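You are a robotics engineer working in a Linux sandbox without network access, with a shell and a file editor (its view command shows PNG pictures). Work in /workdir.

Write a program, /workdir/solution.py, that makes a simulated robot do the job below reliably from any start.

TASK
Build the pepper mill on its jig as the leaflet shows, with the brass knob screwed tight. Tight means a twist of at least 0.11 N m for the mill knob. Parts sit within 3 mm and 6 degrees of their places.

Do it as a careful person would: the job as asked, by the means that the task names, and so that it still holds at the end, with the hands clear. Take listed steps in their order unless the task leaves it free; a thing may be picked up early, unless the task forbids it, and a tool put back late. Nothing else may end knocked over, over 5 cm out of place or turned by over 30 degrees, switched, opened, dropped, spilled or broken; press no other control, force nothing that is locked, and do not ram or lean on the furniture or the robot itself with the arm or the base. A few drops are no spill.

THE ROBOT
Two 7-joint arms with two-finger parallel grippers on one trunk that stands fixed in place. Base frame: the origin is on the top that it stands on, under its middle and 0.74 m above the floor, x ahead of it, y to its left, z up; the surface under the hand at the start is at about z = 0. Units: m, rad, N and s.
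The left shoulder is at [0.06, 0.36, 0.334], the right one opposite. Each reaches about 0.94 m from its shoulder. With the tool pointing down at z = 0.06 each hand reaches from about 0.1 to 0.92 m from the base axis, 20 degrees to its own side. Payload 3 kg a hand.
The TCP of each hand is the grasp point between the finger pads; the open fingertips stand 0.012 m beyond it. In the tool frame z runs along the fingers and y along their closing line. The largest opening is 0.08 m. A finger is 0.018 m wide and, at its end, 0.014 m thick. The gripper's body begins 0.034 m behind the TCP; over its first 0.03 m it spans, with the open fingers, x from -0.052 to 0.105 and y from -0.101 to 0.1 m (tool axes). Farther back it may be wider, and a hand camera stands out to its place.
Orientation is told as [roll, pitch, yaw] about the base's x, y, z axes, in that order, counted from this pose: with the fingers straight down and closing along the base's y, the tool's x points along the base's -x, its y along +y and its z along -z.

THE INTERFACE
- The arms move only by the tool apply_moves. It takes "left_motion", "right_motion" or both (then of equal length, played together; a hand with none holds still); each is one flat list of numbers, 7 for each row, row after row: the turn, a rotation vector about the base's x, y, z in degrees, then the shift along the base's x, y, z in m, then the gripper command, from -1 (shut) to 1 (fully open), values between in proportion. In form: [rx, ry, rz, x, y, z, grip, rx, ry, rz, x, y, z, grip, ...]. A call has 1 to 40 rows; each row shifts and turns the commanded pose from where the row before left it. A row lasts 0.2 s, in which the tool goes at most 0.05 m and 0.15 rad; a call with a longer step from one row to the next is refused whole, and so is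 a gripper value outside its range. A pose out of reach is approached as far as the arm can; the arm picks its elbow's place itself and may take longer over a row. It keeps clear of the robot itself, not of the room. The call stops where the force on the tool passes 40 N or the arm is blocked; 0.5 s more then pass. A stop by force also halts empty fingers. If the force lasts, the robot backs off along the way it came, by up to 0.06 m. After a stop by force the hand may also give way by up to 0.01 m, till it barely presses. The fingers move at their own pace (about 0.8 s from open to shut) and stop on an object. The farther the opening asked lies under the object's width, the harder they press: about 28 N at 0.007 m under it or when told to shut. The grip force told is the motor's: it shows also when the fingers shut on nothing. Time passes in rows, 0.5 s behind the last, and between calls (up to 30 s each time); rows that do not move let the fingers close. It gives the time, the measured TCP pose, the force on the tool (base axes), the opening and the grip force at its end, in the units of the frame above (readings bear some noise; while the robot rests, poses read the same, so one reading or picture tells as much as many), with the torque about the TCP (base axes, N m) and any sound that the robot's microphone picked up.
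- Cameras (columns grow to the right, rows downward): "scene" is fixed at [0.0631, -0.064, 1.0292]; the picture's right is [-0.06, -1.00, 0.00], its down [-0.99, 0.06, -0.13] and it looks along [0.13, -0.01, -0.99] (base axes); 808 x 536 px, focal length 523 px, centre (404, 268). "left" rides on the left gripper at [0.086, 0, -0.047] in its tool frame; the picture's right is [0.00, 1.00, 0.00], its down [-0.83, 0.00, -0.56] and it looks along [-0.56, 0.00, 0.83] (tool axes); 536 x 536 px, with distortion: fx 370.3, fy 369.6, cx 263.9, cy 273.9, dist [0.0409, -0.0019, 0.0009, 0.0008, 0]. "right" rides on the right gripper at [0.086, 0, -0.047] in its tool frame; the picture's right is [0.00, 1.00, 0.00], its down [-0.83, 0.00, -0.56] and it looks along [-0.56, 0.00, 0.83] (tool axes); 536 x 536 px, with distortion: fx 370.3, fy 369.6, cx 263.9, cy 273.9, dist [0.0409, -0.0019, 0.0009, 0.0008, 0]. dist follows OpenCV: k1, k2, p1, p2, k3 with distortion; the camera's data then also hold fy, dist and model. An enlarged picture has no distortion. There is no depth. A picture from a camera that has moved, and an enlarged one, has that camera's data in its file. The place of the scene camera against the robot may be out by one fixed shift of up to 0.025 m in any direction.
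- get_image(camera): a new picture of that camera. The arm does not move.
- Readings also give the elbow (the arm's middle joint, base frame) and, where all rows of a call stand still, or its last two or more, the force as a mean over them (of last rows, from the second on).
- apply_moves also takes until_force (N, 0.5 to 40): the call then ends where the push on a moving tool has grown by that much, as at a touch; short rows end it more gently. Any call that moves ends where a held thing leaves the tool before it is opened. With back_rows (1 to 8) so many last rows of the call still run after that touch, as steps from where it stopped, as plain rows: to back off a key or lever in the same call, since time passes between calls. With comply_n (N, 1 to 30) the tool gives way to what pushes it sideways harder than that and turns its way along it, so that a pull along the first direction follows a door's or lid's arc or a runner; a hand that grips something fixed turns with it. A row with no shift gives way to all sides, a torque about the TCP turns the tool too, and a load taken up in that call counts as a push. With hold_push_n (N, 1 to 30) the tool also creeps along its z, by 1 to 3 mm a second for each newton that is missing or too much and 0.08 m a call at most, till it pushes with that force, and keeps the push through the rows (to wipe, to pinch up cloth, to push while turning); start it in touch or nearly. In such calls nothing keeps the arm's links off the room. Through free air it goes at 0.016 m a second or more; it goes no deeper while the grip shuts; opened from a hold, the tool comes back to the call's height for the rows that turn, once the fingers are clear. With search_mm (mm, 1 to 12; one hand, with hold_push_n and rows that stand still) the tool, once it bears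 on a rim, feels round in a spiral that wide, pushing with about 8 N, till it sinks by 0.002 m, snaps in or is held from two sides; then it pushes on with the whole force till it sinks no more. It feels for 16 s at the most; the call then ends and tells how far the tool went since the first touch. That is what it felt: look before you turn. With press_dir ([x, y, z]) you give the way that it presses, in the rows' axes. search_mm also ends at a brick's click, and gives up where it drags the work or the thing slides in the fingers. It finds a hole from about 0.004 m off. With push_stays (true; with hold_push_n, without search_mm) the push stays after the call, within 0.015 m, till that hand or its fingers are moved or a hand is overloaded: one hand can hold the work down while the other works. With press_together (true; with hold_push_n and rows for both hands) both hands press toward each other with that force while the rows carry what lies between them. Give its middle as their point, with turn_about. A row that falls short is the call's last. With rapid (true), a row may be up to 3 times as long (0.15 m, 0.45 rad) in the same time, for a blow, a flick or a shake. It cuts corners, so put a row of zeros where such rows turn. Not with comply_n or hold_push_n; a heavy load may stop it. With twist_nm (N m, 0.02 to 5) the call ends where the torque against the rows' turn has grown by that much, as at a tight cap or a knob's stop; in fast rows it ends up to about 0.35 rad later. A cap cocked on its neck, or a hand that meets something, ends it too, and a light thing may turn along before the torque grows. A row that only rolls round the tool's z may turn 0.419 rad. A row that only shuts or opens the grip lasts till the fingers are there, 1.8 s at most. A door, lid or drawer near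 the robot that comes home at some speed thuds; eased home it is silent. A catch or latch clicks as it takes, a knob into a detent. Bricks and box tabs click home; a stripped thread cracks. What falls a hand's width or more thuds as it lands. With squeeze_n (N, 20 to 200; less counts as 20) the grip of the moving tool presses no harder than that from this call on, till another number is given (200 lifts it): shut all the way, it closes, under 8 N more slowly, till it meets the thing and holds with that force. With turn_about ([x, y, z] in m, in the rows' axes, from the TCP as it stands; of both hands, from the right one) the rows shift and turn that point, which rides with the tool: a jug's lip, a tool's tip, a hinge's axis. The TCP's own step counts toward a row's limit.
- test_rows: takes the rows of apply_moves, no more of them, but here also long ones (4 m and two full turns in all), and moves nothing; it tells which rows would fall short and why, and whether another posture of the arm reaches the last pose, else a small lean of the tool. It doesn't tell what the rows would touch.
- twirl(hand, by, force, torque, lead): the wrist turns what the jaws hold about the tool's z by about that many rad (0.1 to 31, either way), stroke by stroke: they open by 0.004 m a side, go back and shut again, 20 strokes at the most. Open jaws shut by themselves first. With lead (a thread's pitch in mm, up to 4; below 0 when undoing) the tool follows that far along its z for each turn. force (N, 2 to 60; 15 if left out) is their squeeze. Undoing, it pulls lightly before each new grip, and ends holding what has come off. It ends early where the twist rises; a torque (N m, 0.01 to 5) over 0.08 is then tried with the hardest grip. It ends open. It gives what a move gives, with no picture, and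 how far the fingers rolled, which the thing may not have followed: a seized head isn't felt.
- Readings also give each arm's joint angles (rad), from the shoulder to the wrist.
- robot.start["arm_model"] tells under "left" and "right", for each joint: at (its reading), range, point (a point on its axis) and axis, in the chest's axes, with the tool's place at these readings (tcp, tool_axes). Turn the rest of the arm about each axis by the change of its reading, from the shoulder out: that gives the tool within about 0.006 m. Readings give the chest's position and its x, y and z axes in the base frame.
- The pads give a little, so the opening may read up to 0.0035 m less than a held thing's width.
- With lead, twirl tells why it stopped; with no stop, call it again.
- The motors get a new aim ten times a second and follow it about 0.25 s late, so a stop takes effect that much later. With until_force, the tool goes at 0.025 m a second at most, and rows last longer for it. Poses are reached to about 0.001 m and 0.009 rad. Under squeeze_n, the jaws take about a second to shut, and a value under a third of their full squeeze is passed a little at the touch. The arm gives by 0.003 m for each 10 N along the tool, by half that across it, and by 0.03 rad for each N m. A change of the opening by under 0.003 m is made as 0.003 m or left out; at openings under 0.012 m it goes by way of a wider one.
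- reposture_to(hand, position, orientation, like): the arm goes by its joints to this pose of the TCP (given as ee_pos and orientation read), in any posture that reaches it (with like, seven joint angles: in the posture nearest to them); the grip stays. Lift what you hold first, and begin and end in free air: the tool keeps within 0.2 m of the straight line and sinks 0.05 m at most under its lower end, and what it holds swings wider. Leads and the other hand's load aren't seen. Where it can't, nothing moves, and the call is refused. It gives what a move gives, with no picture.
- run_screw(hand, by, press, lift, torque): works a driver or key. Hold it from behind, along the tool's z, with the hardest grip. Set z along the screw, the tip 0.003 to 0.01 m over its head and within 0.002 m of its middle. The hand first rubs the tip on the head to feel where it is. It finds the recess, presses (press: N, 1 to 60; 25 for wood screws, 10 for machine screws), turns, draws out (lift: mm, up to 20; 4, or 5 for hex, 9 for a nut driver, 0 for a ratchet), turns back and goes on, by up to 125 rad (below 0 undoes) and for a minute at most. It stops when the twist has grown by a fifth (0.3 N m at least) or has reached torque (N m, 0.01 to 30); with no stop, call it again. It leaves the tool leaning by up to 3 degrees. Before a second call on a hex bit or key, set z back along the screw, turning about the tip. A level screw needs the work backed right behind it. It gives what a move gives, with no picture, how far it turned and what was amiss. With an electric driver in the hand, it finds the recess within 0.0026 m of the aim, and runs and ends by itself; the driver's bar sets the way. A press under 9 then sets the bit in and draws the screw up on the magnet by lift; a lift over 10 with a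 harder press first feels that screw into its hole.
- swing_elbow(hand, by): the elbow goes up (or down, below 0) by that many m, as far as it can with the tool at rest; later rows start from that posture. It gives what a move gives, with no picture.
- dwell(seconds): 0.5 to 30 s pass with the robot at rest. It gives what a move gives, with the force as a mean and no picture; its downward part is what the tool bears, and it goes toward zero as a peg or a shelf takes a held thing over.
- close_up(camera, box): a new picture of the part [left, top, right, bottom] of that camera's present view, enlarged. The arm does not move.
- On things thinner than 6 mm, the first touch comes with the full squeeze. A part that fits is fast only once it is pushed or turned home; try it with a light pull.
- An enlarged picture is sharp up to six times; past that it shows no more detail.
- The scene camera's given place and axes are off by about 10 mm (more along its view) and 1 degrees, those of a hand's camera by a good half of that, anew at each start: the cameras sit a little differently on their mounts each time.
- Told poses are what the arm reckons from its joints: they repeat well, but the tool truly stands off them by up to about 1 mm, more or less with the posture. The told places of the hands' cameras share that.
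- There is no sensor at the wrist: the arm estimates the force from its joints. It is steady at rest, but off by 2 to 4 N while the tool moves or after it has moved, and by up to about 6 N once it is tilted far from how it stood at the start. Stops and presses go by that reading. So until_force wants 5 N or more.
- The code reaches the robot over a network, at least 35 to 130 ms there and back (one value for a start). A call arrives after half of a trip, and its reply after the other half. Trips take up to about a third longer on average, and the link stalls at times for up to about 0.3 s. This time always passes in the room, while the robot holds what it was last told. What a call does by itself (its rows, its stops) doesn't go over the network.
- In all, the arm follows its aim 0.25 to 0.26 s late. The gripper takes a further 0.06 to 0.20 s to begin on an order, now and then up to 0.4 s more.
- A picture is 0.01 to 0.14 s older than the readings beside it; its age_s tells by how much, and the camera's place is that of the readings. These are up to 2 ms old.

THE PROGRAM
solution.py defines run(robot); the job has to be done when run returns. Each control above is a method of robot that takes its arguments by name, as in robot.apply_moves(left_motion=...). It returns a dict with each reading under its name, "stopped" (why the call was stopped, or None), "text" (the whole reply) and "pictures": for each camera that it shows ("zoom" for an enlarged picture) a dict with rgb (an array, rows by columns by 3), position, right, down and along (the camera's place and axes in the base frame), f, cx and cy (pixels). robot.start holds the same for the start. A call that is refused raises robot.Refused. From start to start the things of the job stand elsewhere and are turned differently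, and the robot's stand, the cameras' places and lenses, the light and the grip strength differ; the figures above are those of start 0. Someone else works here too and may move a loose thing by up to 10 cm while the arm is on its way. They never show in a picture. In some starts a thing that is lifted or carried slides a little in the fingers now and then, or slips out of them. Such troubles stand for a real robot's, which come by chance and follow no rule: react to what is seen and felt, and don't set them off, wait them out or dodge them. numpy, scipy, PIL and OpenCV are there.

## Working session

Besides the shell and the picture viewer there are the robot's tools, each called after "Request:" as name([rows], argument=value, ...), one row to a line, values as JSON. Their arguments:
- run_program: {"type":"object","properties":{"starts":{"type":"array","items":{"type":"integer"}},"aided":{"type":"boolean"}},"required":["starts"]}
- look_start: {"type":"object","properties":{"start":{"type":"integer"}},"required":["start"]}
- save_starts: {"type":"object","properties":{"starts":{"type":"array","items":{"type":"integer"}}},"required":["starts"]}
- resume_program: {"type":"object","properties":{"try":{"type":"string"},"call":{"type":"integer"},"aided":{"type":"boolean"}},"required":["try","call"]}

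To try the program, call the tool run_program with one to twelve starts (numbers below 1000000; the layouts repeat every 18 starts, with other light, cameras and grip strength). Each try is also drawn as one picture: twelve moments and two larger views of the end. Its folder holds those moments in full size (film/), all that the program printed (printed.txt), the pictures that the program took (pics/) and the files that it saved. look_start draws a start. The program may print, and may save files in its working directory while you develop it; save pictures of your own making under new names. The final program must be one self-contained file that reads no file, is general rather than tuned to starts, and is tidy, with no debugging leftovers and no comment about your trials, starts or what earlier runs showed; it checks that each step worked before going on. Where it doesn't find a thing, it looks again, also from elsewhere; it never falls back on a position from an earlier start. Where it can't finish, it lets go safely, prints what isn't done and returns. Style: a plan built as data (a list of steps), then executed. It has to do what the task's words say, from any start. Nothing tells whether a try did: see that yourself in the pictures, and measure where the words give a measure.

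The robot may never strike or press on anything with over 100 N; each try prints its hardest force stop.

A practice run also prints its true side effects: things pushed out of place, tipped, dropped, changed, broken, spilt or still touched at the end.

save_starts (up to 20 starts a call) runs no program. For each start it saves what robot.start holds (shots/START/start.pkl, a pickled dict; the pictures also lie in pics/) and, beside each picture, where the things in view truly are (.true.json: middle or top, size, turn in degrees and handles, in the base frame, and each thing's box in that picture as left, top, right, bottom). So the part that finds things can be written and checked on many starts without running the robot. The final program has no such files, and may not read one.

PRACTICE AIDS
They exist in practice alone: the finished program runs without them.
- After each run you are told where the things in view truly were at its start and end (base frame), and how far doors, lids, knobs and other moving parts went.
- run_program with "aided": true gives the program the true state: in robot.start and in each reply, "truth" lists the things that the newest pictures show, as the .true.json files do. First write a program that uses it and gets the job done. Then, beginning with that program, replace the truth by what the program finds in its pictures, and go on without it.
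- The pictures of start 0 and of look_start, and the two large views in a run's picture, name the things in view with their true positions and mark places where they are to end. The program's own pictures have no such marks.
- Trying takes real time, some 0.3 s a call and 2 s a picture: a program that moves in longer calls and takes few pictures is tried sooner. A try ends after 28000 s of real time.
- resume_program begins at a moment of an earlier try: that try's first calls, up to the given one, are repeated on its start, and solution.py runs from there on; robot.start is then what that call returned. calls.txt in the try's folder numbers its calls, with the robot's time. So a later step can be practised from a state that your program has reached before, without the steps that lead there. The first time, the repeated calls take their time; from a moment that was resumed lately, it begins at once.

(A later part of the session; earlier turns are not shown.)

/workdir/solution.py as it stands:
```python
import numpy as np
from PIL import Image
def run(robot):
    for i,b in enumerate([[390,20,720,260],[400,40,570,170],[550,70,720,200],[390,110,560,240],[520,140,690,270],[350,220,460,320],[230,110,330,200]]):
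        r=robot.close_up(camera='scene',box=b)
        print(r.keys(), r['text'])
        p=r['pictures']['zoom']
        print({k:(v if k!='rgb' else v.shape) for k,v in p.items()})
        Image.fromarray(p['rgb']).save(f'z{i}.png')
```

Request:
run_program(starts=[14], aided=true)

```text
start 14: the program ran to its end; ended at 3 s after 7 calls; force stops 0; side effects: none; picture: runs/002_start14/film.png
truly, at the start (base frame, m): mill shaft middle [0.42, 0.36, 0.086], turned -90.0 degrees; grinding cone middle [0.179, 0.12, 0.009], turned 159.0 degrees; grinding ring middle [0.362, -0.064, 0.009], turned -131.0 degrees; spring middle [0.241, 0.099, 0.007], turned 16.0 degrees; guide bush middle [0.289, -0.107, 0.005], turned -1.0 degrees; mill foot middle [0.223, 0.034, 0.03], turned -148.0 degrees; mill body middle [0.286, 0.293, 0.03], turned -75.0 degrees; mill head middle [0.183, -0.328, 0.019], turned 150.0 degrees; drive plate middle [0.264, 0.403, 0.004], turned -45.0 degrees; mill knob middle [0.123, -0.114, 0.01], turned -8.0 degrees; mill leaflet middle [0.596, -0.049, 0.133], turned -83.0 degrees
truly, at the end (base frame, m): mill shaft middle [0.42, 0.36, 0.086], turned -90.0 degrees; grinding cone middle [0.179, 0.12, 0.009], turned 159.0 degrees; grinding ring middle [0.362, -0.064, 0.009], turned -131.0 degrees; spring middle [0.241, 0.099, 0.007], turned 16.0 degrees; guide bush middle [0.289, -0.107, 0.005], turned -1.0 degrees; mill foot middle [0.223, 0.034, 0.03], turned -148.0 degrees; mill body middle [0.286, 0.293, 0.03], turned -75.0 degrees; mill head middle [0.183, -0.328, 0.019], turned 150.0 degrees; drive plate middle [0.264, 0.403, 0.004], turned -45.0 degrees; mill knob middle [0.123, -0.114, 0.01], turned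 -8.0 degrees; mill leaflet middle [0.596, -0.049, 0.133], turned -83.0 degrees
6.8, 'cy': 553.9, 'age_s': 0.107, 'rgb': (536, 808, 3)}
dict_keys(['stopped', 'text', '4.12 times; it has an f, cx and cy of its own', 'truth', 'pictures']) 4.12 times; it has an f, cx and cy of its own
{'position': array([ 0.0317, -0.0646,  1.062 ]), 'right': array([ 0.4137, -0.9104,  0.    ]), 'down': array([-0.8685, -0.3947, -0.2998]), 'along': array([ 0.2729,  0.124 , -0.954 ]), 'f': 2699.9, 'cx': 70.0, 'cy': 940.1, 'age_s': 0.096, 'rgb': (536, 808, 3)}
dict_keys(['stopped', 'text', '4.12 times; it has an f, cx and cy of its own', 'truth', 'pictures']) 4.12 times; it has an f, cx and cy of its own
{'position': array([ 0.0317, -0.0646,  1.062 ]), 'right': array([ 0.4137, -0.9104,  0.    ]), 'down': array([-0.8685, -0.3947, -0.2998]), 'along': array([ 0.2729,  0.124 , -0.954 ]), 'f': 2699.9, 'cx': -548.4, 'cy': 816.4, 'age_s': 0.085, 'rgb': (536, 808, 3)}
dict_keys(['stopped', 'text', '4.12 times; it has an f, cx and cy of its own', 'truth', 'pictures']) 4.12 times; it has an f, cx and cy of its own
{'position': array([ 0.0317, -0.0646,  1.062 ]), 'right': array([ 0.4137, -0.9104,  0.    ]), 'down': array([-0.8685, -0.3947, -0.2998]), 'along': array([ 0.2729,  0.124 , -0.954 ]), 'f': 2699.9, 'cx': 111.3, 'cy': 651.4, 'age_s': 0.074, 'rgb': (536, 808, 3)}
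dict_keys(['stopped', 'text', '4.12 times; it has an f, cx and cy of its own', 'truth', 'pictures']) 4.12 times; it has an f, cx and cy of its own
{'position': array([ 0.0317, -0.0646,  1.062 ]), 'right': array([ 0.4137, -0.9104,  0.    ]), 'down': array([-0.8685, -0.3947, -0.2998]), 'along': array([ 0.2729,  0.124 , -0.954 ]), 'f': 2699.9, 'cx': -424.7, 'cy': 527.8, 'age_s': 0.073, 'rgb': (536, 808, 3)}
dict_keys(['stopped', 'text', '5.36 times; it has an f, cx and cy of its own', 'truth', 'pictures']) 5.36 times; it has an f, cx and cy of its own
{'position': array([ 0.0317, -0.0646,  1.062 ]), 'right': array([ 0.4137, -0.9104,  0.    ]), 'down': array([-0.8685, -0.3947, -0.2998]), 'along': array([ 0.2729,  0.124 , -0.954 ]), 'f': 3509.9, 'cx': 398.6, 'cy': 257.3, 'age_s': 0.118, 'rgb': (536, 808, 3)}
dict_keys(['stopped', 'text', '5.96 times; it has an f, cx and cy of its own', 'truth', 'pictures']) 5.96 times; it has an f, cx and cy of its own
{'position': array([ 0.0317, -0.0646,  1.062 ]), 'right': array([ 0.4137, -0.9104,  0.    ]), 'down': array([-0.8685, -0.3947, -0.2998]), 'along': array([ 0.2729,  0.124 , -0.954 ]), 'f': 3899.9, 'cx': 1142.5, 'cy': 941.0, 'age_s': 0.084, 'rgb': (536, 808, 3)}
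```

```bash
cd /workdir; ls -R runs/002_start14 | head -60; cd runs/002_start14; python3 -c "
from PIL import Image
M=Image.new('RGB',(808*2,536*3))
for k,i in enumerate([1,2,3,4,5,6]):
    M.paste(Image.open(f'z{i}.png'),((k%2)*808,(k//2)*536))
M.save('/tmp/m.png')
"
```

```text
runs/002_start14:
calls.txt
film
film.png
pics
printed.txt
solution.py
z0.png
z1.png
z2.png
z3.png
z4.png
z5.png
z6.png

runs/002_start14/film:
00_0s.png
01_0s.png
02_0s.png
03_0s.png
04_0s.png
05_0s.png
06_3s.png
07_3s.png
08_3s.png
09_3s.png
10_3s.png
11_3s.png

runs/002_start14/pics:
000_left.json
000_left.png
000_right.json
000_right.png
000_scene.json
000_scene.png
001_zoom.json
001_zoom.png
002_zoom.json
002_zoom.png
003_zoom.json
003_zoom.png
004_zoom.json
004_zoom.png
005_zoom.json
005_zoom.png
006_zoom.json
006_zoom.png
007_zoom.json
007_zoom.png
```

View /tmp/m.png

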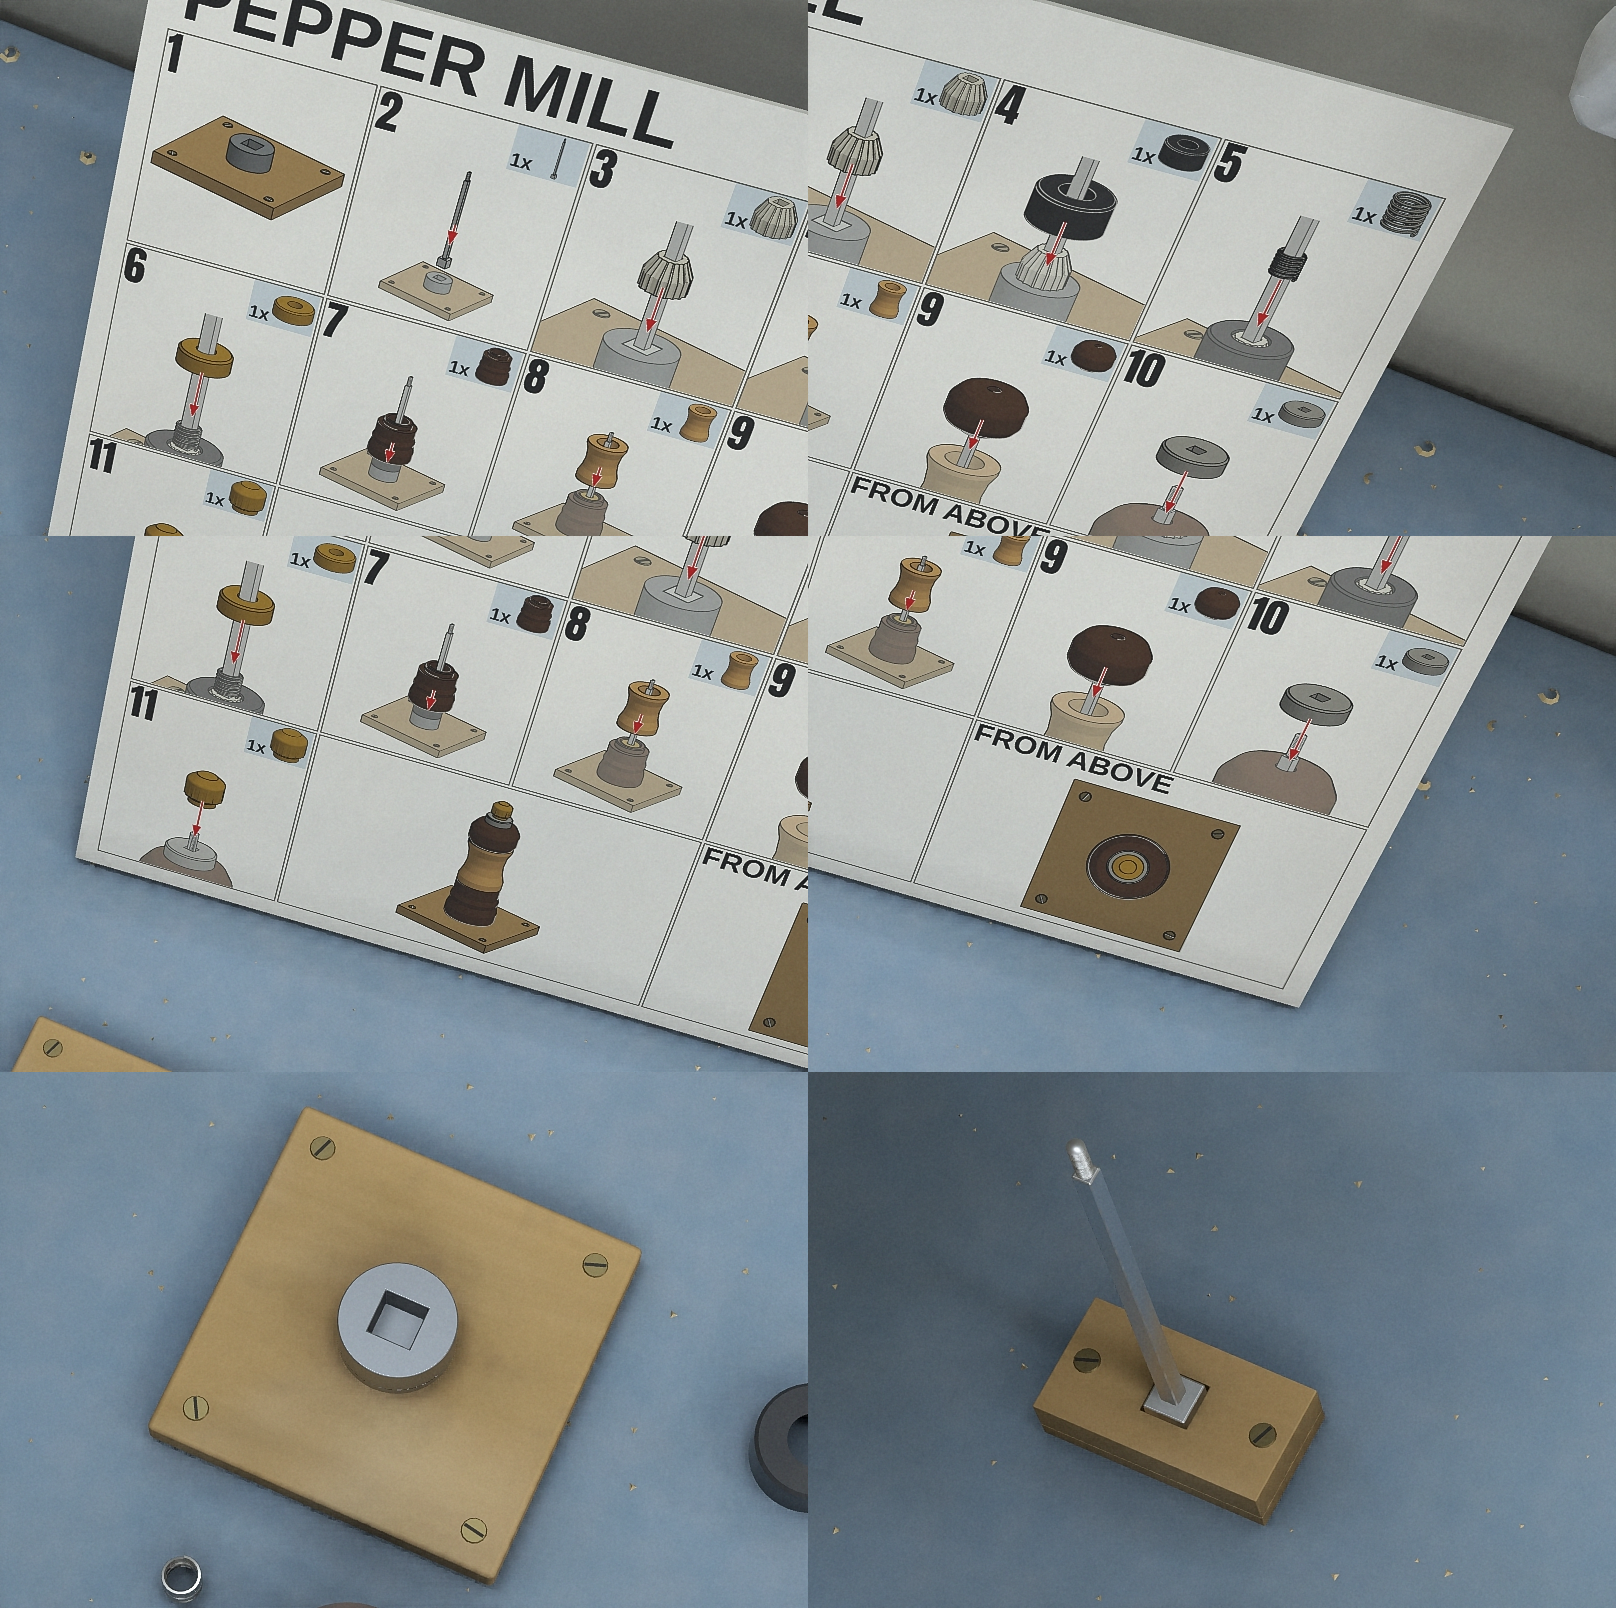

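```bash
mkdir -p /workdir/dev; cd /workdir/dev; cat > base.py <<'E'
import numpy as np, time, pickle
from PIL import Image
from scipy.spatial.transform import Rotation as Rot
R0=np.diag([-1.,1.,-1.])
def RZ(a): return Rot.from_rotvec([0,0,a]).as_matrix()
def RY(a): return Rot.from_rotvec([0,a,0]).as_matrix()
def RX(a): return Rot.from_rotvec([a,0,0]).as_matrix()
class D:
    def __init__(s,robot):
        s.r=robot; s.last=dict(robot.start); s.grip={'left':1.,'right':1.}; s.n=0; s.truth={}
        s.upd(robot.start)
    def upd(s,r):
        s.last.update(r)
        for t in r.get('truth',[]) if isinstance(r.get('truth',[]),list) else r['truth']['things']: s.truth[t['name']]=t
        return r
    def pose(s,h):
        return np.array(s.last[h+'_ee_pos']), Rot.from_euler('xyz',s.last[h+'_orientation']).as_matrix()@R0
    def rows(s,h,p,R,grip=None,v=0.04,w=0.13,extra=0):
        p0,Rc=s.pose(h)
        if p is None:p=p0
        if R is None:R=Rc
        if grip is not None: s.grip[h]=grip
        d=np.array(p)-p0; rv=Rot.from_matrix(R@Rc.T).as_rotvec()
        n=int(max(1,np.ceil(np.linalg.norm(d)/v),np.ceil(np.linalg.norm(rv)/w)))
        return ([*np.degrees(rv/n),*(d/n),s.grip[h]]*n+[0,0,0,0,0,0,s.grip[h]]*extra)
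    def go(s,h,p=None,R=None,grip=None,v=0.04,w=0.13,extra=0,**k):
        rows=[float(x) for x in s.rows(h,p,R,grip,v,w,extra)]
        for i in range(0,len(rows),280):
            r=s.upd(s.r.apply_moves(**{h+'_motion':rows[i:i+280]},**k))
            if r['stopped']: print('STOP',r['stopped']); break
        return r
    def save(s,name,p):
        Image.fromarray(p['rgb']).save(name+'.png')
        pickle.dump({'pic':{k:v for k,v in p.items() if k!='rgb'},'read':{k:v for k,v in s.last.items() if k not in('pictures','text')}},open(name+'.pkl','wb'))
    def snap(s,cam,name):
        r=s.upd(s.r.get_image(camera=cam)); p=r['pictures'][cam]; s.save(name,p); s.cam=getattr(s,'cam',{}); s.cam[cam]=p; return p
    def zoom(s,cam,P,half,name):
        c=s.cam[cam] if hasattr(s,'cam') and cam in s.cam and cam=='scene' else None
        if cam=='scene': c=s.r.start['pictures']['scene']; o=c['position'];A=np.array([c['right'],c['down'],c['along']])
        else:
            c=s.r.start['pictures'][cam]; p,R=s.pose(cam); o=p+R@[.086,0,-.047]; A=(R@np.array([[0,1,0],[-.8264,0,-.563],[-.563,0,.8264]]).T).T
        q=A@(np.array(P)-o); u=c['cx']+c['f']*q[0]/q[2]; v=c['cy']+c['f']*q[1]/q[2]; h=max(half*c['f']/q[2],45)
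        H,W=c['rgb'].shape[:2]
        u=np.clip(u,h,W-h); v=np.clip(v,h,H-h)
        r=s.upd(s.r.close_up(camera=cam,box=[int(u-h),int(v-h),int(u+h),int(v+h)])); p=r['pictures']['zoom']; s.save(name,p); return p
E
cat > e1.py <<'E'
def run(robot):
    d=D(robot)
    print(type(robot.start['truth']), dir(robot))
    t=time.time()
    r=d.go('left',[0.40,0.25,0.28],R0); print(r['text'],r.keys(),r.get('pictures',{}).keys(),time.time()-t)
    r=d.go('right',[0.42,-0.25,0.28],R0); print(r['text'])
    r=d.go('right',[0.42,-0.25,0.28],RZ(0.5)@RY(0.2)@R0); print(r['text'])
    r=robot.test_rows(right_motion=[0,0,0,-0.265,-0.215,-0.265,1]); print(r)
    r=robot.test_rows(right_motion=[0,0,0,0.1,0.215,-0.165,1]); print(r)
    d.go('right',[0.42,-0.25,0.28],R0)
    T=dict(d.truth)
    for name,h,yaw in [('grinding ring','right',0),('guide bush','right',0.5),('mill knob','right',1.6),('mill foot','right',1.0),('spring','right',1.0),('grinding cone','right',1.2)]:
        c=np.array(T[name]['centre']); R=RZ(yaw)@R0
        p=c+[0,0,0.10]; p[2]=max(p[2],0.11)
        r=d.go(h,p,R); print(name,r[h+'_ee_pos'],p,r[h+'_joint angles'])
        n=name.split()[-1]
        d.snap(h,n+'_f'); d.zoom(h,c,T[name]['size'][0]*.8,n+'_z')
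    d.go('right',[0.35,-0.3,0.25],R0)
    for name,h,yaw in [('mill body','left',0),('drive plate','left',0.)]:
        c=np.array(T[name]['centre']); R=RZ(yaw)@R0
        p=c+[0,0,0.10]; p[2]=max(p[2],0.11)
        d.go(h,[p[0],p[1],0.28],R)
        r=d.go(h,p,R); print(name,r[h+'_ee_pos'],p,r[h+'_joint angles'])
        n=name.split()[-1]
        d.snap(h,n+'_f'); d.zoom(h,c,T[name]['size'][0]*.8,n+'_z')
    d.go('left',[0.3,0.36,0.25],R0)
    d.go('left',[0.42,0.36,0.22],R0)
    d.snap('left','shaft_f'); d.zoom('left',[.42,.36,.16],.02,'shaft_z');d.zoom('left',[.42,.36,.02],.02,'shaft2_z')
E
cat base.py e1.py > ../solution.py
```

```text
(no output)
```

Request:
run_program(starts=[14], aided=true)

```text
start 14: the program ran to its end; ended at 34 s after 38 calls; force stops 0; side effects: none; picture: runs/003_start14/film.png
truly, at the start (base frame, m): mill shaft middle [0.42, 0.36, 0.086], turned -90.0 degrees; grinding cone middle [0.179, 0.12, 0.009], turned 159.0 degrees; grinding ring middle [0.362, -0.064, 0.009], turned -131.0 degrees; spring middle [0.241, 0.099, 0.007], turned 16.0 degrees; guide bush middle [0.289, -0.107, 0.005], turned -1.0 degrees; mill foot middle [0.223, 0.034, 0.03], turned -148.0 degrees; mill body middle [0.286, 0.293, 0.03], turned -75.0 degrees; mill head middle [0.183, -0.328, 0.019], turned 150.0 degrees; drive plate middle [0.264, 0.403, 0.004], turned -45.0 degrees; mill knob middle [0.123, -0.114, 0.01], turned -8.0 degrees; mill leaflet middle [0.596, -0.049, 0.133], turned -83.0 degrees
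truly, at the end (base frame, m): mill shaft middle [0.42, 0.36, 0.086], turned -90.0 degrees; grinding cone middle [0.179, 0.12, 0.009], turned 159.0 degrees; grinding ring middle [0.362, -0.064, 0.009], turned -131.0 degrees; spring middle [0.241, 0.099, 0.007], turned 16.0 degrees; guide bush middle [0.289, -0.107, 0.005], turned -1.0 degrees; mill foot middle [0.223, 0.034, 0.03], turned -148.0 degrees; mill body middle [0.286, 0.293, 0.03], turned -75.0 degrees; drive plate middle [0.264, 0.403, 0.004], turned -45.0 degrees; mill knob middle [0.123, -0.114, 0.01], turned -8.0 degrees; mill leaflet middle [0.596, -0.049, 0.133], turned -83.0 degrees
t': 'every row is in reach', 'every row is in reach': '', 'truth': [{'name': 'mill shaft', 'centre': [0.42, 0.36, 0.086], 'size': [0.014, 0.014, 0.161], 'yaw': -90.0, 'tilt': 0, 'foot_top_z': [0.006, 0.167]}, {'name': 'grinding cone', 'centre': [0.179, 0.12, 0.009], 'size': [0.024, 0.024, 0.018], 'yaw': 159.0, 'tilt': 0, 'foot_top_z': [0.0, 0.018]}, {'name': 'grinding ring', 'centre': [0.362, -0.064, 0.009], 'size': [0.038, 0.038, 0.018], 'yaw': -131.0, 'tilt': 0, 'foot_top_z': [0.0, 0.018]}, {'name': 'spring', 'centre': [0.241, 0.099, 0.007], 'size': [0.013, 0.013, 0.014], 'yaw': 16.0, 'tilt': 0, 'foot_top_z': [0.0, 0.014]}, {'name': 'guide bush', 'centre': [0.289, -0.107, 0.005], 'size': [0.026, 0.026, 0.009], 'yaw': -1.0, 'tilt': 0, 'foot_top_z': [0.0, 0.009]}, {'name': 'mill foot', 'centre': [0.223, 0.034, 0.03], 'size': [0.058, 0.058, 0.06], 'yaw': -148.0, 'tilt': 0, 'foot_top_z': [0.0, 0.06]}, {'name': 'mill body', 'centre': [0.286, 0.293, 0.03], 'size': [0.051, 0.051, 0.06], 'yaw': -75.0, 'tilt': 0, 'foot_top_z': [0.0, 0.06]}, {'name': 'mill head', 'centre': [0.183, -0.328, 0.019], 'size': [0.055, 0.055, 0.038], 'yaw':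 150.0, 'tilt': 0, 'foot_top_z': [0.0, 0.039]}, {'name': 'drive plate', 'centre': [0.264, 0.403, 0.004], 'size': [0.03, 0.03, 0.008], 'yaw': -45.0, 'tilt': 0, 'foot_top_z': [0.0, 0.009]}, {'name': 'mill knob', 'centre': [0.123, -0.114, 0.01], 'size': [0.022, 0.022, 0.02], 'yaw': -8.0, 'tilt': 0, 'foot_top_z': [0.0, 0.02]}, {'name': 'mill leaflet', 'centre': [0.596, -0.049, 0.133], 'size': [0.42, 0.193, 0.265], 'yaw': -83.0, 'tilt': 0, 'foot_top_z': [0.0, 0.265]}], 'pictures': {}}
grinding ring [0.3606, -0.064, 0.1098] [ 0.362 -0.064  0.11 ] [0.295, 0.106, 0.459, 2.658, -0.134, 0.391, 0.869]
guide bush [0.2902, -0.1075, 0.1101] [ 0.289 -0.107  0.11 ] [0.342, -0.098, 0.532, 2.908, 0.154, 0.319, 0.227]
mill knob [0.1278, -0.1128, 0.1097] [ 0.123 -0.114  0.11 ] [0.316, -1.372, 1.599, 3.033, 1.571, 1.374, -1.141]
mill foot [0.16, -0.063, 0.1163] [0.223 0.034 0.13 ] [0.038, -1.382, 1.588, 2.857, 1.527, 1.391, -1.056]
spring [0.2418, 0.0991, 0.1105] [0.241 0.099 0.11 ] [-0.679, -0.737, 1.927, 2.339, 1.038, 0.82, -0.499]
grinding cone [0.1775, 0.1202, 0.1094] [0.179 0.12  0.11 ] [-0.606, -0.632, 2.002, 2.353, 0.932, 0.724, -0.501]
mill body [0.2863, 0.2936, 0.2257] [0.286 0.293 0.13 ] [-0.661, -1.639, 1.093, 3.033, 1.1, 1.688, -0.564]
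drive plate [0.2858, 0.2944, 0.2252] [0.264 0.403 0.11 ] [-0.667, -1.648, 1.094, 3.033, 1.103, 1.698, -0.571]
```

```bash
cd /workdir/runs/003_start14; cut -c1-400 printed.txt | head -90; cut -c1-150 calls.txt | head -8
```

```text
<class 'list'> ['Refused', '__class__', '__copy__', '__deepcopy__', '__delattr__', '__dict__', '__dir__', '__doc__', '__eq__', '__firstlineno__', '__format__', '__ge__', '__getattr__', '__getattribute__', '__getstate__', '__gt__', '__hash__', '__init__', '__init_subclass__', '__le__', '__lt__', '__module__', '__ne__', '__new__', '__reduce__', '__reduce_ex__', '__repr__', '__setattr__', '__sizeof__
t: 2.1
left_ee_pos: [0.3997, 0.2499, 0.2795]
left_orientation: [0.002, 0.0, 0.0]
left_wrist_force: [-0.4, -1.9, -1.8]
left_torque: [0.35, -0.21, 0.01]
left_finger_gap: 0.08
left_gripper_force: 0.0
left_joint angles: [-0.017, -0.559, 0.335, 2.733, 0.213, 0.953, 0.145]
left_elbow: [-0.0409, 0.3311, 0.6432]
right_ee_pos: [0.6942, -0.3601, 0.2405]
right_orientation: [0.0, 0.0, 0.0]
right_wrist_force: [0.1, 0.0, 0.1]
right_torque: [0.02, 0.01, 0.02]
right_finger_gap: 0.08
right_gripper_force: 0.1
right_joint angles: [-0.016, 0.349, 0.017, 1.84, -0.007, 0.953, 0.005]
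right_elbow: [0.2459, -0.3618, 0.6028]
left joints allow a turn about the tool's z of: [4.712, -2.443]
chest position: [-0.0001, 0.0001, 0.334]
chest axes: [[1.0, 0.0, 0.0], [0.0, 1.0, 0.0], [0.0, 0.0, 1.0]] dict_keys(['stopped', 'text', 't', 'left_ee_pos', 'left_orientation', 'left_wrist_force', 'left_torque', 'left_finger_gap', 'left_gripper_force', 'left_joint angles', 'left_elbow', 'right_ee_pos', 'right_orientation', 'right_wrist_force', 'right_torque', 'right_finger_gap', 'right_gripper_force', 'right_joint angles', 'right_elbow', "
t: 4.5
left_ee_pos: [0.3998, 0.2501, 0.2795]
left_orientation: [0.0, 0.0, 0.0]
left_wrist_force: [-1.4, -1.7, -1.8]
left_torque: [0.32, -0.34, 0.02]
left_finger_gap: 0.08
left_gripper_force: 0.1
left_joint angles: [-0.017, -0.557, 0.333, 2.731, 0.215, 0.953, 0.143]
left_elbow: [-0.0409, 0.3311, 0.6432]
right_ee_pos: [0.4201, -0.2498, 0.2795]
right_orientation: [0.0, -0.002, 0.0]
right_wrist_force: [-0.3, 1.0, 0.9]
right_torque: [-0.04, -0.04, -0.12]
right_finger_gap: 0.08
right_gripper_force: 0.1
right_joint angles: [0.143, -0.466, 0.154, 2.683, 0.086, 0.922, 0.23]
right_elbow: [-0.0112, -0.3569, 0.6529]
right joints allow a turn about the tool's z of: [2.443, -4.712]
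chest position: [-0.0002, 0.0001, 0.334]
chest axes: [[1.0, -0.0001, 0.0], [0.0001, 1.0, 0.0], [0.0, 0.0, 1.0]]
t: 6.1
left_ee_pos: [0.3999, 0.2502, 0.2796]
left_orientation: [0.0, 0.0, 0.0]
left_wrist_force: [-1.3, -1.6, -1.8]
left_torque: [0.31, -0.33, 0.01]
left_finger_gap: 0.08
left_gripper_force: 0.1
left_joint angles: [-0.017, -0.559, 0.333, 2.731, 0.213, 0.953, 0.143]
left_elbow: [-0.0409, 0.3311, 0.6432]
right_ee_pos: [0.42, -0.25, 0.2799]
right_orientation: [0.001, 0.203, 0.505]
right_wrist_force: [-0.2, 1.4, 2.2]
right_torque: [-0.02, 0.09, 0.01]
right_finger_gap: 0.08
right_gripper_force: 0.2
right_joint angles: [0.209, -0.342, 0.099, 2.541, -0.005, 1.141, -0.201]
right_elbow: [0.0301, -0.3578, 0.659]
right joints allow a turn about the tool's z of: [3.142, -4.363]
chest position: [-0.0001, 0.0001, 0.334]
chest axes: [[1.0, 0.0, 0.0], [0.0, 1.0, 0.0], [0.0, 0.0, 1.0]]
{'stopped': None, 'text': "right hand would fall short: row 1 (row 1: the arm would meet the robot's body; short by 0.224 m and 0.0 rad; no clear posture reaches the last pose from here)", 'right hand would fall short': "row 1 (row 1: the arm would meet the robot's body; short by 0.224 m and 0.0 rad; no clear posture reaches the last pose from here)", 'truth': [{'name': 'mill shaft', 'centre': [0.
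{'stopped': None, 'text': 'every row is in reach', 'every row is in reach': '', 'truth': [{'name': 'mill shaft', 'centre': [0.42, 0.36, 0.086], 'size': [0.014, 0.014, 0.161], 'yaw': -90.0, 'tilt': 0, 'foot_top_z': [0.006, 0.167]}, {'name': 'grinding cone', 'centre': [0.179, 0.12, 0.009], 'size': [0.024, 0.024, 0.018], 'yaw': 159.0, 'tilt': 0, 'foot_top_z': [0.0, 0.018]}, {'name': 'grinding ring', 
grinding ring [0.3606, -0.064, 0.1098] [ 0.362 -0.064  0.11 ] [0.295, 0.106, 0.459, 2.658, -0.134, 0.391, 0.869]
guide bush [0.2902, -0.1075, 0.1101] [ 0.289 -0.107  0.11 ] [0.342, -0.098, 0.532, 2.908, 0.154, 0.319, 0.227]
mill knob [0.1278, -0.1128, 0.1097] [ 0.123 -0.114  0.11 ] [0.316, -1.372, 1.599, 3.033, 1.571, 1.374, -1.141]
mill foot [0.16, -0.063, 0.1163] [0.223 0.034 0.13 ] [0.038, -1.382, 1.588, 2.857, 1.527, 1.391, -1.056]
spring [0.2418, 0.0991, 0.1105] [0.241 0.099 0.11 ] [-0.679, -0.737, 1.927, 2.339, 1.038, 0.82, -0.499]
grinding cone [0.1775, 0.1202, 0.1094] [0.179 0.12  0.11 ] [-0.606, -0.632, 2.002, 2.353, 0.932, 0.724, -0.501]
mill body [0.2863, 0.2936, 0.2257] [0.286 0.293 0.13 ] [-0.661, -1.639, 1.093, 3.033, 1.1, 1.688, -0.564]
drive plate [0.2858, 0.2944, 0.2252] [0.264 0.403 0.11 ] [-0.667, -1.648, 1.094, 3.033, 1.103, 1.698, -0.571]
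1 2.1 s apply_moves
2 4.5 s apply_moves
3 6.1 s apply_moves
4 6.2 s test_rows
5 6.3 s test_rows
6 7.9 s apply_moves
7 10.1 s apply_moves
8 10.2 s get_image
```

```bash
cd /workdir/dev; cat > mont.py <<'E'
import sys
from PIL import Image, ImageDraw
def mont(files,out,cols=3,size=None,label=True):
    ims=[Image.open(f).convert('RGB') for f in files]
    if size: ims=[i.resize((int(i.width*size/i.height),size),Image.LANCZOS) for i in ims]
    w=max(i.width for i in ims);h=max(i.height for i in ims)
    M=Image.new('RGB',(w*min(cols,len(ims)),h*((len(ims)+cols-1)//cols)))
    for k,i in enumerate(ims):
        if label: ImageDraw.Draw(i).text((3,3),files[k].split('/')[-1],fill=(255,255,0))
        M.paste(i,((k%cols)*w,(k//cols)*h))
    M.save(out)
if __name__=='__main__':
    mont(sys.argv[3:],'/tmp/m.png',int(sys.argv[1]),int(sys.argv[2]))
E
cd ../runs/003_start14; python3 ../../dev/mont.py 3 440 ring_f.png ring_z.png bush_z.png knob_z.png spring_z.png cone_z.png shaft_f.png shaft_z.png foot_f.png
```

```text
(no output)
```

View /tmp/m.png

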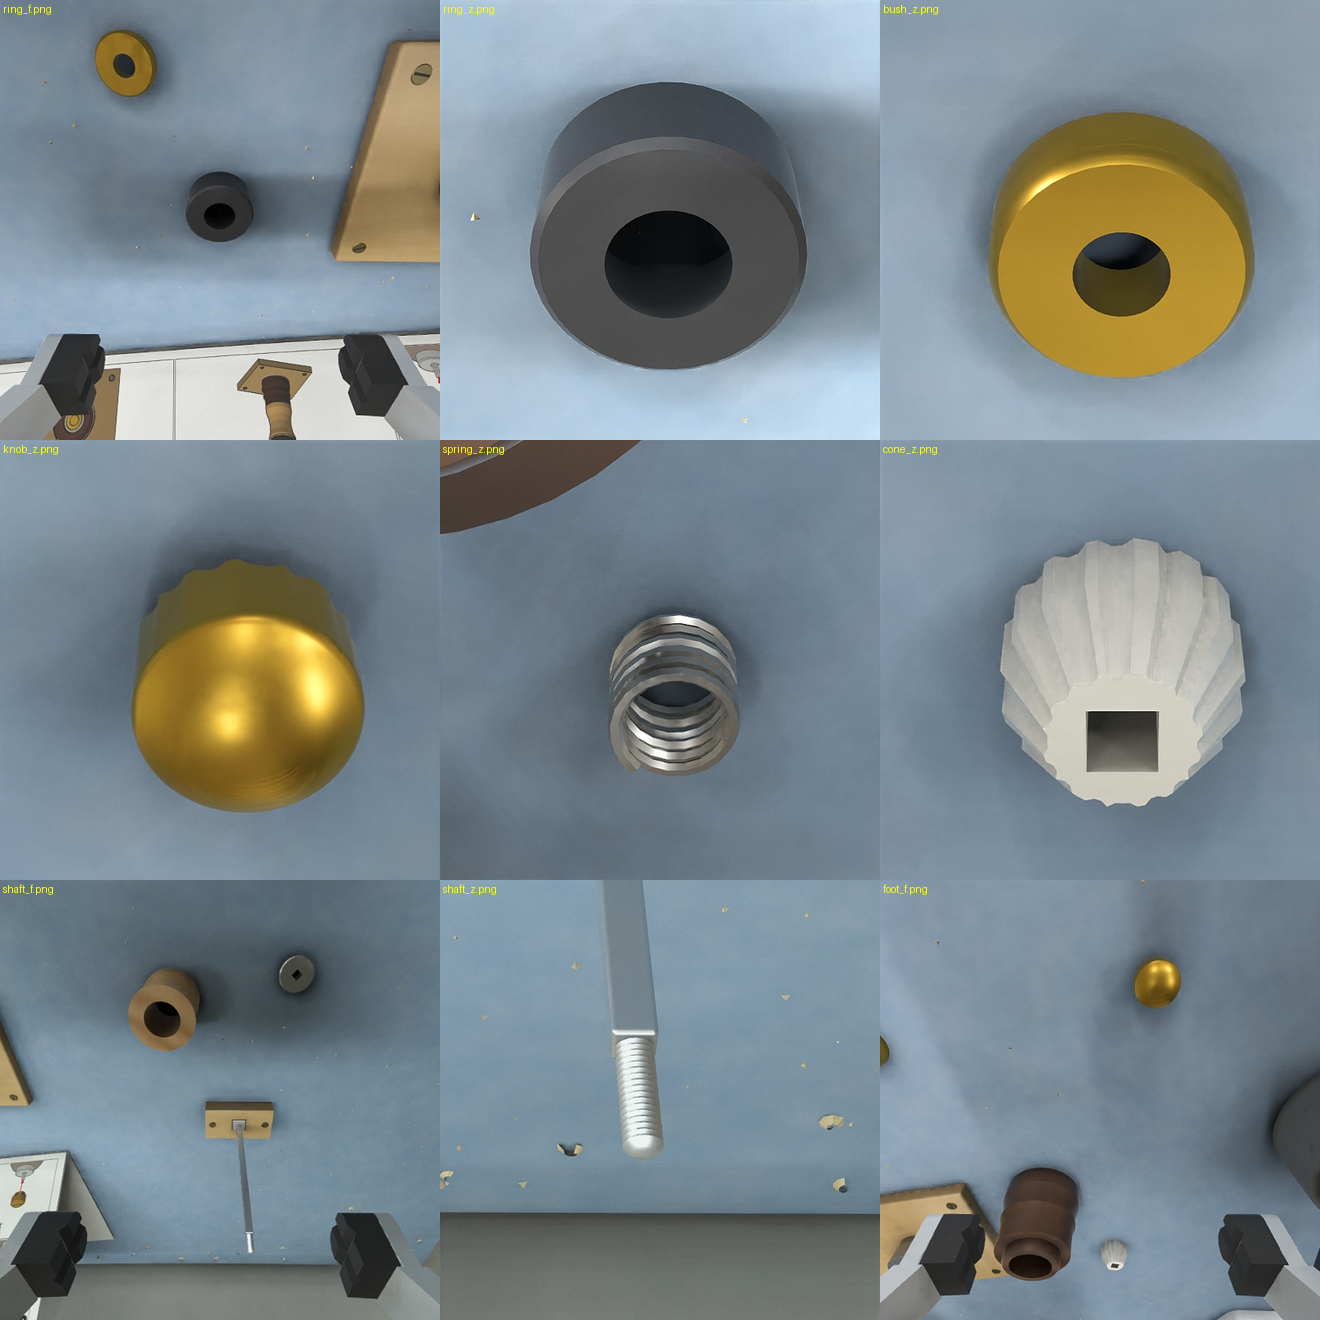

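```bash
cd /workdir/dev; cat > kin.py <<'E'
import numpy as np
from scipy.spatial.transform import Rotation as Rot
def rotv(v):
    v=np.asarray(v,float); a=np.linalg.norm(v)
    if a<1e-12: return np.eye(3)
    x,y,z=v/a; K=np.array([[0,-z,y],[z,0,-x],[-y,x,0]])
    return np.eye(3)+np.sin(a)*K+(1-np.cos(a))*K@K
class Chain:
    def __init__(s,m,chest):
        s.at=np.array(m['at']); s.lo,s.hi=np.array(m['range']).T
        s.pt=np.array(m['point'])+chest; s.ax=np.array(m['axis']); s.ax/=np.linalg.norm(s.ax,axis=1)[:,None]
        s.tcp=np.array(m['tcp'])+chest; s.R=np.array(m['tool_axes']).T
    def fk(s,q):
        R=np.eye(3);t=np.zeros(3);P=[];A=[]
        for i in range(7):
            P.append(R@s.pt[i]+t);A.append(R@s.ax[i])
            r=rotv(s.ax[i]*(q[i]-s.at[i])); t=t+R@(s.pt[i]-r@s.pt[i]); R=R@r
        return R@s.tcp+t,R@s.R,np.array(P),np.array(A)
E
python3 - <<'E'
import pickle,glob,numpy as np
from kin import *
np.set_printoptions(precision=4,suppress=True)
st=pickle.load(open('../shots/14/start.pkl','rb'))
C={h:Chain(st['arm_model'][h],np.array([0,0,.334])) for h in('left','right')}
for h in C:
    print(h,C[h].fk(np.zeros(7)))
for f in sorted(glob.glob('../runs/003_start14/*_f.pkl')):
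    r=pickle.load(open(f,'rb'))['read']
    for h in C:
        p,R,P,A=C[h].fk(r[h+'_joint angles'])
        Rm=Rot.from_euler('xyz',r[h+'_orientation']).as_matrix()@np.diag([-1,1,-1.])
        print(h,(p-r[h+'_ee_pos'])*1000,Rot.from_matrix(R@Rm.T).as_rotvec(),r[h+'_orientation'])
    pic=pickle.load(open(f,'rb'))['pic']
    h='right' if abs(pic['position'][1]-r['right_ee_pos'][1])<.1 else 'left'
    Rm=Rot.from_euler('xyz',r[h+'_orientation']).as_matrix()@np.diag([-1,1,-1.])
    print('   cam',h,Rm.T@(pic['position']-r[h+'_ee_pos']),Rm.T@pic['right'],Rm.T@pic['along'],pic['f'],pic['cx'],pic['cy'],pic['age_s'])
print(pickle.load(open('../runs/003_start14/ring_z.pkl','rb'))['pic'])
for s in range(18):
    st=pickle.load(open(f'../shots/{s}/start.pkl','rb'))
    for h in ('left','right'):
        pic=st['pictures'][h];Rm=Rot.from_euler('xyz',st[h+'_orientation']).as_matrix()@np.diag([-1,1,-1.])
        if h=='left' or s<3: print(s,h,Rm.T@(pic['position']-st[h+'_ee_pos']),Rm.T@pic['along'],pic['f'],pic['fy'],pic['cx'],pic['cy'],pic['dist'][:2])
E
```

```text
left (array([-0.0279,  0.3599,  1.241 ]), array([[ 1.    , -0.0001,  0.0001],
       [ 0.0001,  1.    , -0.    ],
       [-0.0001,  0.    ,  1.    ]]), array([[ 0.06  ,  0.36  ,  0.334 ],
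       [ 0.06  ,  0.36  ,  0.334 ],
       [ 0.06  ,  0.36  ,  0.65  ],
       [ 0.1425,  0.36  ,  0.6501],
       [ 0.0601,  0.3599,  1.0341],
       [ 0.0601,  0.3599,  1.0341],
       [-0.0279,  0.3599,  1.141 ]]), array([[ 0.    ,  0.    , -1.    ],
       [-0.0001,  1.    ,  0.    ],
       [-0.    , -0.    , -1.    ],
       [-0.0001,  1.    ,  0.    ],
       [-0.0001, -0.    , -1.    ],
       [-0.0001,  1.    ,  0.    ],
       [-0.0001,  0.    , -1.    ]]))
right (array([-0.028 , -0.36  ,  1.2411]), array([[ 1.    , -0.0001,  0.    ],
       [ 0.0001,  1.    ,  0.0001],
       [-0.    , -0.0001,  1.    ]]), array([[ 0.06  , -0.36  ,  0.334 ],
       [ 0.06  , -0.36  ,  0.334 ],
       [ 0.0599, -0.36  ,  0.65  ],
       [ 0.1425, -0.36  ,  0.6501],
       [ 0.06  , -0.36  ,  1.034 ],
       [ 0.06  , -0.36  ,  1.034 ],
       [-0.028 , -0.36  ,  1.1411]]), array([[ 0.    ,  0.    ,  1.    ],
       [-0.0001,  1.    ,  0.    ],
       [-0.0001, -0.    ,  1.    ],
       [-0.0001,  1.    ,  0.    ],
       [-0.    ,  0.    ,  1.    ],
       [-0.0001,  1.    , -0.0001],
       [ 0.    ,  0.0001,  1.    ]]))
left [-0.1357  0.22   -0.2201] [-0.      0.0006  0.0002] [0.002, 0.0, 0.0]
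right [-0.0741  0.0489 -0.3418] [0.0004 0.0001 0.0001] [0.005, 0.0, 0.003]
   cam left [ 0.0859  0.0001 -0.0471] [0.0004 1.     0.0001] [-0.5623  0.0001  0.8269] 370.3 263.9 273.9 0.039
left [ 0.472  -0.2951  0.3829] [-0.0012 -0.0002  0.0002] [0.0, 0.0, 0.0]
right [ 0.1645 -0.0153  0.102 ] [ 0.0009  0.0017 -0.0022] [-0.002, -0.004, 0.501]
   cam right [ 0.0854 -0.0004 -0.0475] [ 0.      1.     -0.0005] [-0.5608  0.0004  0.828 ] 370.3 263.9 273.9 0.03
left [-0.0485  0.1822  0.1794] [ 0.0009 -0.0005 -0.0006] [0.0, 0.0, 0.0]
right [-0.0095  0.0196  0.0453] [-0.0005 -0.0009  0.0008] [-0.003, -0.007, 1.197]
   cam right [ 0.0857 -0.0007 -0.0473] [ 0.0003  1.     -0.0005] [-0.5626  0.0006  0.8268] 370.3 263.9 273.9 0.046
left [ 0.513  -0.2602  1.0596] [ 0.0004 -0.0024 -0.0009] [0.0, 0.0, 0.0]
right [ 0.2126  0.0516 -0.0122] [-0.0001 -0.0019 -0.001 ] [0.004, 0.009, 1.386]
   cam right [ 0.086  -0.0006 -0.0471] [0.0008 1.     0.0016] [-0.5628 -0.0008  0.8266] 370.3 263.9 273.9 0.023
left [ 0.472  -0.3951  0.3829] [-0.0012 -0.0002  0.0002] [0.0, 0.0, 0.0]
right [-0.1988  0.6664 -0.0578] [ 0.0001 -0.0009  0.0021] [0.002, 0.007, 1.567]
   cam right [ 0.0859 -0.0008 -0.0473] [0.0003 1.     0.    ] [-0.562   0.0002  0.8271] 370.3 263.9 273.9 0.051
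left [ 0.0688 -0.1781  0.4443] [ 0.0004 -0.001  -0.001 ] [0.0, 0.002, 0.0]
right [-0.0739  0.1487 -0.3418] [0.0004 0.0001 0.0001] [0.005, 0.0, 0.005]
   cam left [ 0.0858  0.0002 -0.0472] [ 0.001   1.     -0.0006] [-0.5635  0.0011  0.8262] 370.3 263.9 273.9 0.033
left [-0.1485 -0.0178  0.1794] [ 0.0009 -0.0005 -0.0006] [0.0, 0.0, 0.0]
right [-0.362  -0.2867 -0.1359] [-0.0005 -0.0002  0.0018] [-0.002, -0.003, 0.005]
   cam right [ 0.0849 -0.0003 -0.0472] [ 0.0013  1.     -0.0014] [-0.5633  0.0018  0.8263] 370.3 263.9 273.9 0.023
left [ 0.0455 -0.3536  0.3116] [0.0003 0.0003 0.0004] [0.0, 0.0, 0.0]
right [0.5745 0.5413 0.4293] [ 0.0005 -0.0016  0.0011] [0.005, 0.0, 0.005]
   cam left [ 0.086   0.0001 -0.0475] [ 0.0011  1.     -0.0005] [-0.5621  0.0011  0.8271] 370.3 263.9 273.9 0.036
left [-0.1485  0.0822  0.1794] [ 0.0009 -0.0005 -0.0006] [0.0, 0.0, 0.0]
right [-0.1442 -0.7822 -0.8246] [-0.0019  0.0003 -0.0011] [0.0, 0.0, 0.998]
   cam right [ 0.0859 -0.0009 -0.0468] [ 0.0004  1.     -0.0014] [-0.5639  0.0013  0.8259] 370.3 263.9 273.9 0.037
{'position': array([ 0.2761, -0.0644,  0.1566]), 'right': array([-0.0058,  1.    , -0.0001]), 'down': array([0.8245, 0.0048, 0.5658]), 'along': array([ 0.5658,  0.0032, -0.8245]), 'f': 1502.9, 'cx': 267.6, 'cy': 368.9, 'age_s': 0.035}
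0 left [ 0.0863  0.0003 -0.0473] [-0.5632 -0.0011  0.8264] 370.3 369.6 263.9 273.9 [ 0.0409 -0.0019]
0 right [ 0.0851 -0.0003 -0.0471] [-0.563  -0.0016  0.8264] 370.3 369.6 263.9 273.9 [ 0.0409 -0.0019]
1 left [ 0.0853 -0.0002 -0.0473] [-0.5627  0.0005  0.8266] 370.3 369.6 263.9 273.9 [ 0.0409 -0.0019]
1 right [ 0.0865 -0.0004 -0.0474] [-0.562   0.      0.8271] 370.3 369.6 263.9 273.9 [ 0.0409 -0.0019]
2 left [ 0.0861  0.0002 -0.0471] [-0.5629  0.0002  0.8265] 370.3 369.6 263.9 273.9 [ 0.0409 -0.0019]
2 right [ 0.0851 -0.0006 -0.0471] [-0.562   0.0003  0.8271] 370.3 369.6 263.9 273.9 [ 0.0409 -0.0019]
3 left [ 0.0861  0.     -0.0471] [-0.5639 -0.0008  0.8259] 370.3 369.6 263.9 273.9 [ 0.0409 -0.0019]
4 left [ 0.0862  0.     -0.0469] [-0.5618  0.0004  0.8274] 370.3 369.6 263.9 273.9 [ 0.0409 -0.0019]
5 left [ 0.0857  0.0003 -0.0472] [-0.5619  0.0017  0.8272] 370.3 369.6 263.9 273.9 [ 0.0409 -0.0019]
6 left [ 0.0853  0.0001 -0.047 ] [-0.563   0.0001  0.8265] 370.3 369.6 263.9 273.9 [ 0.0409 -0.0019]
7 left [ 0.0862 -0.0005 -0.0471] [-0.5627  0.0011  0.8267] 370.3 369.6 263.9 273.9 [ 0.0409 -0.0019]
8 left [ 0.0857  0.0001 -0.047 ] [-0.5609  0.0002  0.8279] 370.3 369.6 263.9 273.9 [ 0.0409 -0.0019]
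9 left [ 0.0854  0.0001 -0.0472] [-0.5618  0.0002  0.8273] 370.3 369.6 263.9 273.9 [ 0.0409 -0.0019]
10 left [ 0.0858 -0.0002 -0.0472] [-0.5633 -0.0008  0.8263] 370.3 369.6 263.9 273.9 [ 0.0409 -0.0019]
11 left [ 0.0854 -0.0001 -0.0471] [-0.5617  0.0007  0.8273] 370.3 369.6 263.9 273.9 [ 0.0409 -0.0019]
12 left [ 0.0857  0.0002 -0.0476] [-0.5639 -0.0004  0.8258] 370.3 369.6 263.9 273.9 [ 0.0409 -0.0019]
13 left [ 0.0859  0.0003 -0.0471] [-0.5622  0.0002  0.827 ] 370.3 369.6 263.9 273.9 [ 0.0409 -0.0019]
14 left [ 0.0859  0.     -0.0472] [-0.562   0.0006  0.8272] 370.3 369.6 263.9 273.9 [ 0.0409 -0.0019]
15 left [ 0.0858  0.0002 -0.0472] [-0.5611 -0.0007  0.8277] 370.3 369.6 263.9 273.9 [ 0.0409 -0.0019]
16 left [ 0.0862  0.0003 -0.0473] [-0.5623  0.0004  0.8269] 370.3 369.6 263.9 273.9 [ 0.0409 -0.0019]
17 left [ 0.0857 -0.0002 -0.0473] [-0.5615 -0.0032  0.8274] 370.3 369.6 263.9 273.9 [ 0.0409 -0.0019]
```

```bash
cd /workdir/dev; cat > e2.py <<'E'
def run(robot):
    d=D(robot); T=dict(d.truth)
    s11=T['mill body']['centre'][0]>.45
    d.go('left',[0.42,0.3,0.36],R0); d.go('right',[0.42,-0.2,0.36],R0)
    RL=RZ(-np.pi/2)@RY(-np.radians(56))@R0
    d.go('left',[0.35,0.20,0.375],RL)
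    S=np.array([0.35,-0.05,0.33])
    if s11:
        for k,(yaw,g) in enumerate([(0,1),(np.pi/2,1),(np.pi/2,-1)]):
            d.go('right',S+[0,0,-.04],RZ(yaw)@R0,grip=g,extra=4)
            d.snap('left',f'hand{k}_f'); d.zoom('left',S+[0,0,-.03],.05,f'hand{k}_z')
            if g<0: d.snap('right','own_f'); d.zoom('right',S+[0,0,-.04],.02,'own_z')
        d.go('right',S,RZ(np.pi/2)@RY(-1.4)@R0,grip=0,extra=4);d.snap('left',f'hand3_f'); d.zoom('left',S,.04,f'hand3_z')
        d.go('right',S,RZ(0)@R0,grip=1)
    L=[('grinding ring',0,.012),('mill foot',0,.04),('mill head',0,.018),('mill knob',0,.013),('grinding cone',0.8,.013)] if s11 else [('guide bush',0,.013),('mill body',1.5,.05),('drive plate',1.2,.013)]
    for name,yaw,z in L:
        n=name.split()[-1]; c=np.array(T[name]['centre']); R=RZ(yaw)@R0
        if c[1]>0.05: d.go('left',[0.4,0.45,0.42],RL)
        d.go('right',[c[0],c[1],0.3],R,grip=1)
        d.go('right',[c[0],c[1],0.1],R)
        d.snap('right',n+'_top_f');d.zoom('right',c,T[name]['size'][0]*.8,n+'_top_z')
        d.go('right',[c[0],c[1],z],R,v=.02,extra=2)
        r=d.go('right',grip=-1,extra=5,squeeze_n=30); print(name,r['right_finger_gap'],r['right_gripper_force'],r['right_ee_pos'])
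        d.go('right',[c[0],c[1],0.3],R)
        d.go('right',S,RZ(np.pi/2)@R0,extra=2)
        d.go('left',[0.35,0.12,0.375],RL,extra=2)
        d.snap('right',n+'_own_f');d.zoom('right',S+[0,0,c[2]-z],T[name]['size'][0]*.8,n+'_own_z')
        d.snap('left',n+'_side_f'); d.zoom('left',S+[0,0,c[2]-z],T[name]['size'][0]*.8,n+'_side_z')
        d.go('right',S,RZ(np.pi/2)@RY(-1.25)@R0,extra=2)
        d.snap('left',n+'_under_f'); d.zoom('left',S+RZ(np.pi/2)@RY(-1.25)@[0,0,-z*.8],T[name]['size'][0]*.8,n+'_under_z')
        if c[1]>0.05: d.go('left',[0.4,0.45,0.42],RL)
        d.go('right',S,RZ(np.pi/2)@R0)
        d.go('right',[c[0],c[1],0.3],R); d.go('right',[c[0],c[1],0.06+z],R); d.go('right',[c[0],c[1],z+.001],R,v=.015,extra=1)
        d.go('right',grip=1,extra=3); d.go('right',[c[0],c[1],0.3],R)
E
cat base.py e2.py > ../solution.py
```

```text
(no output)
```

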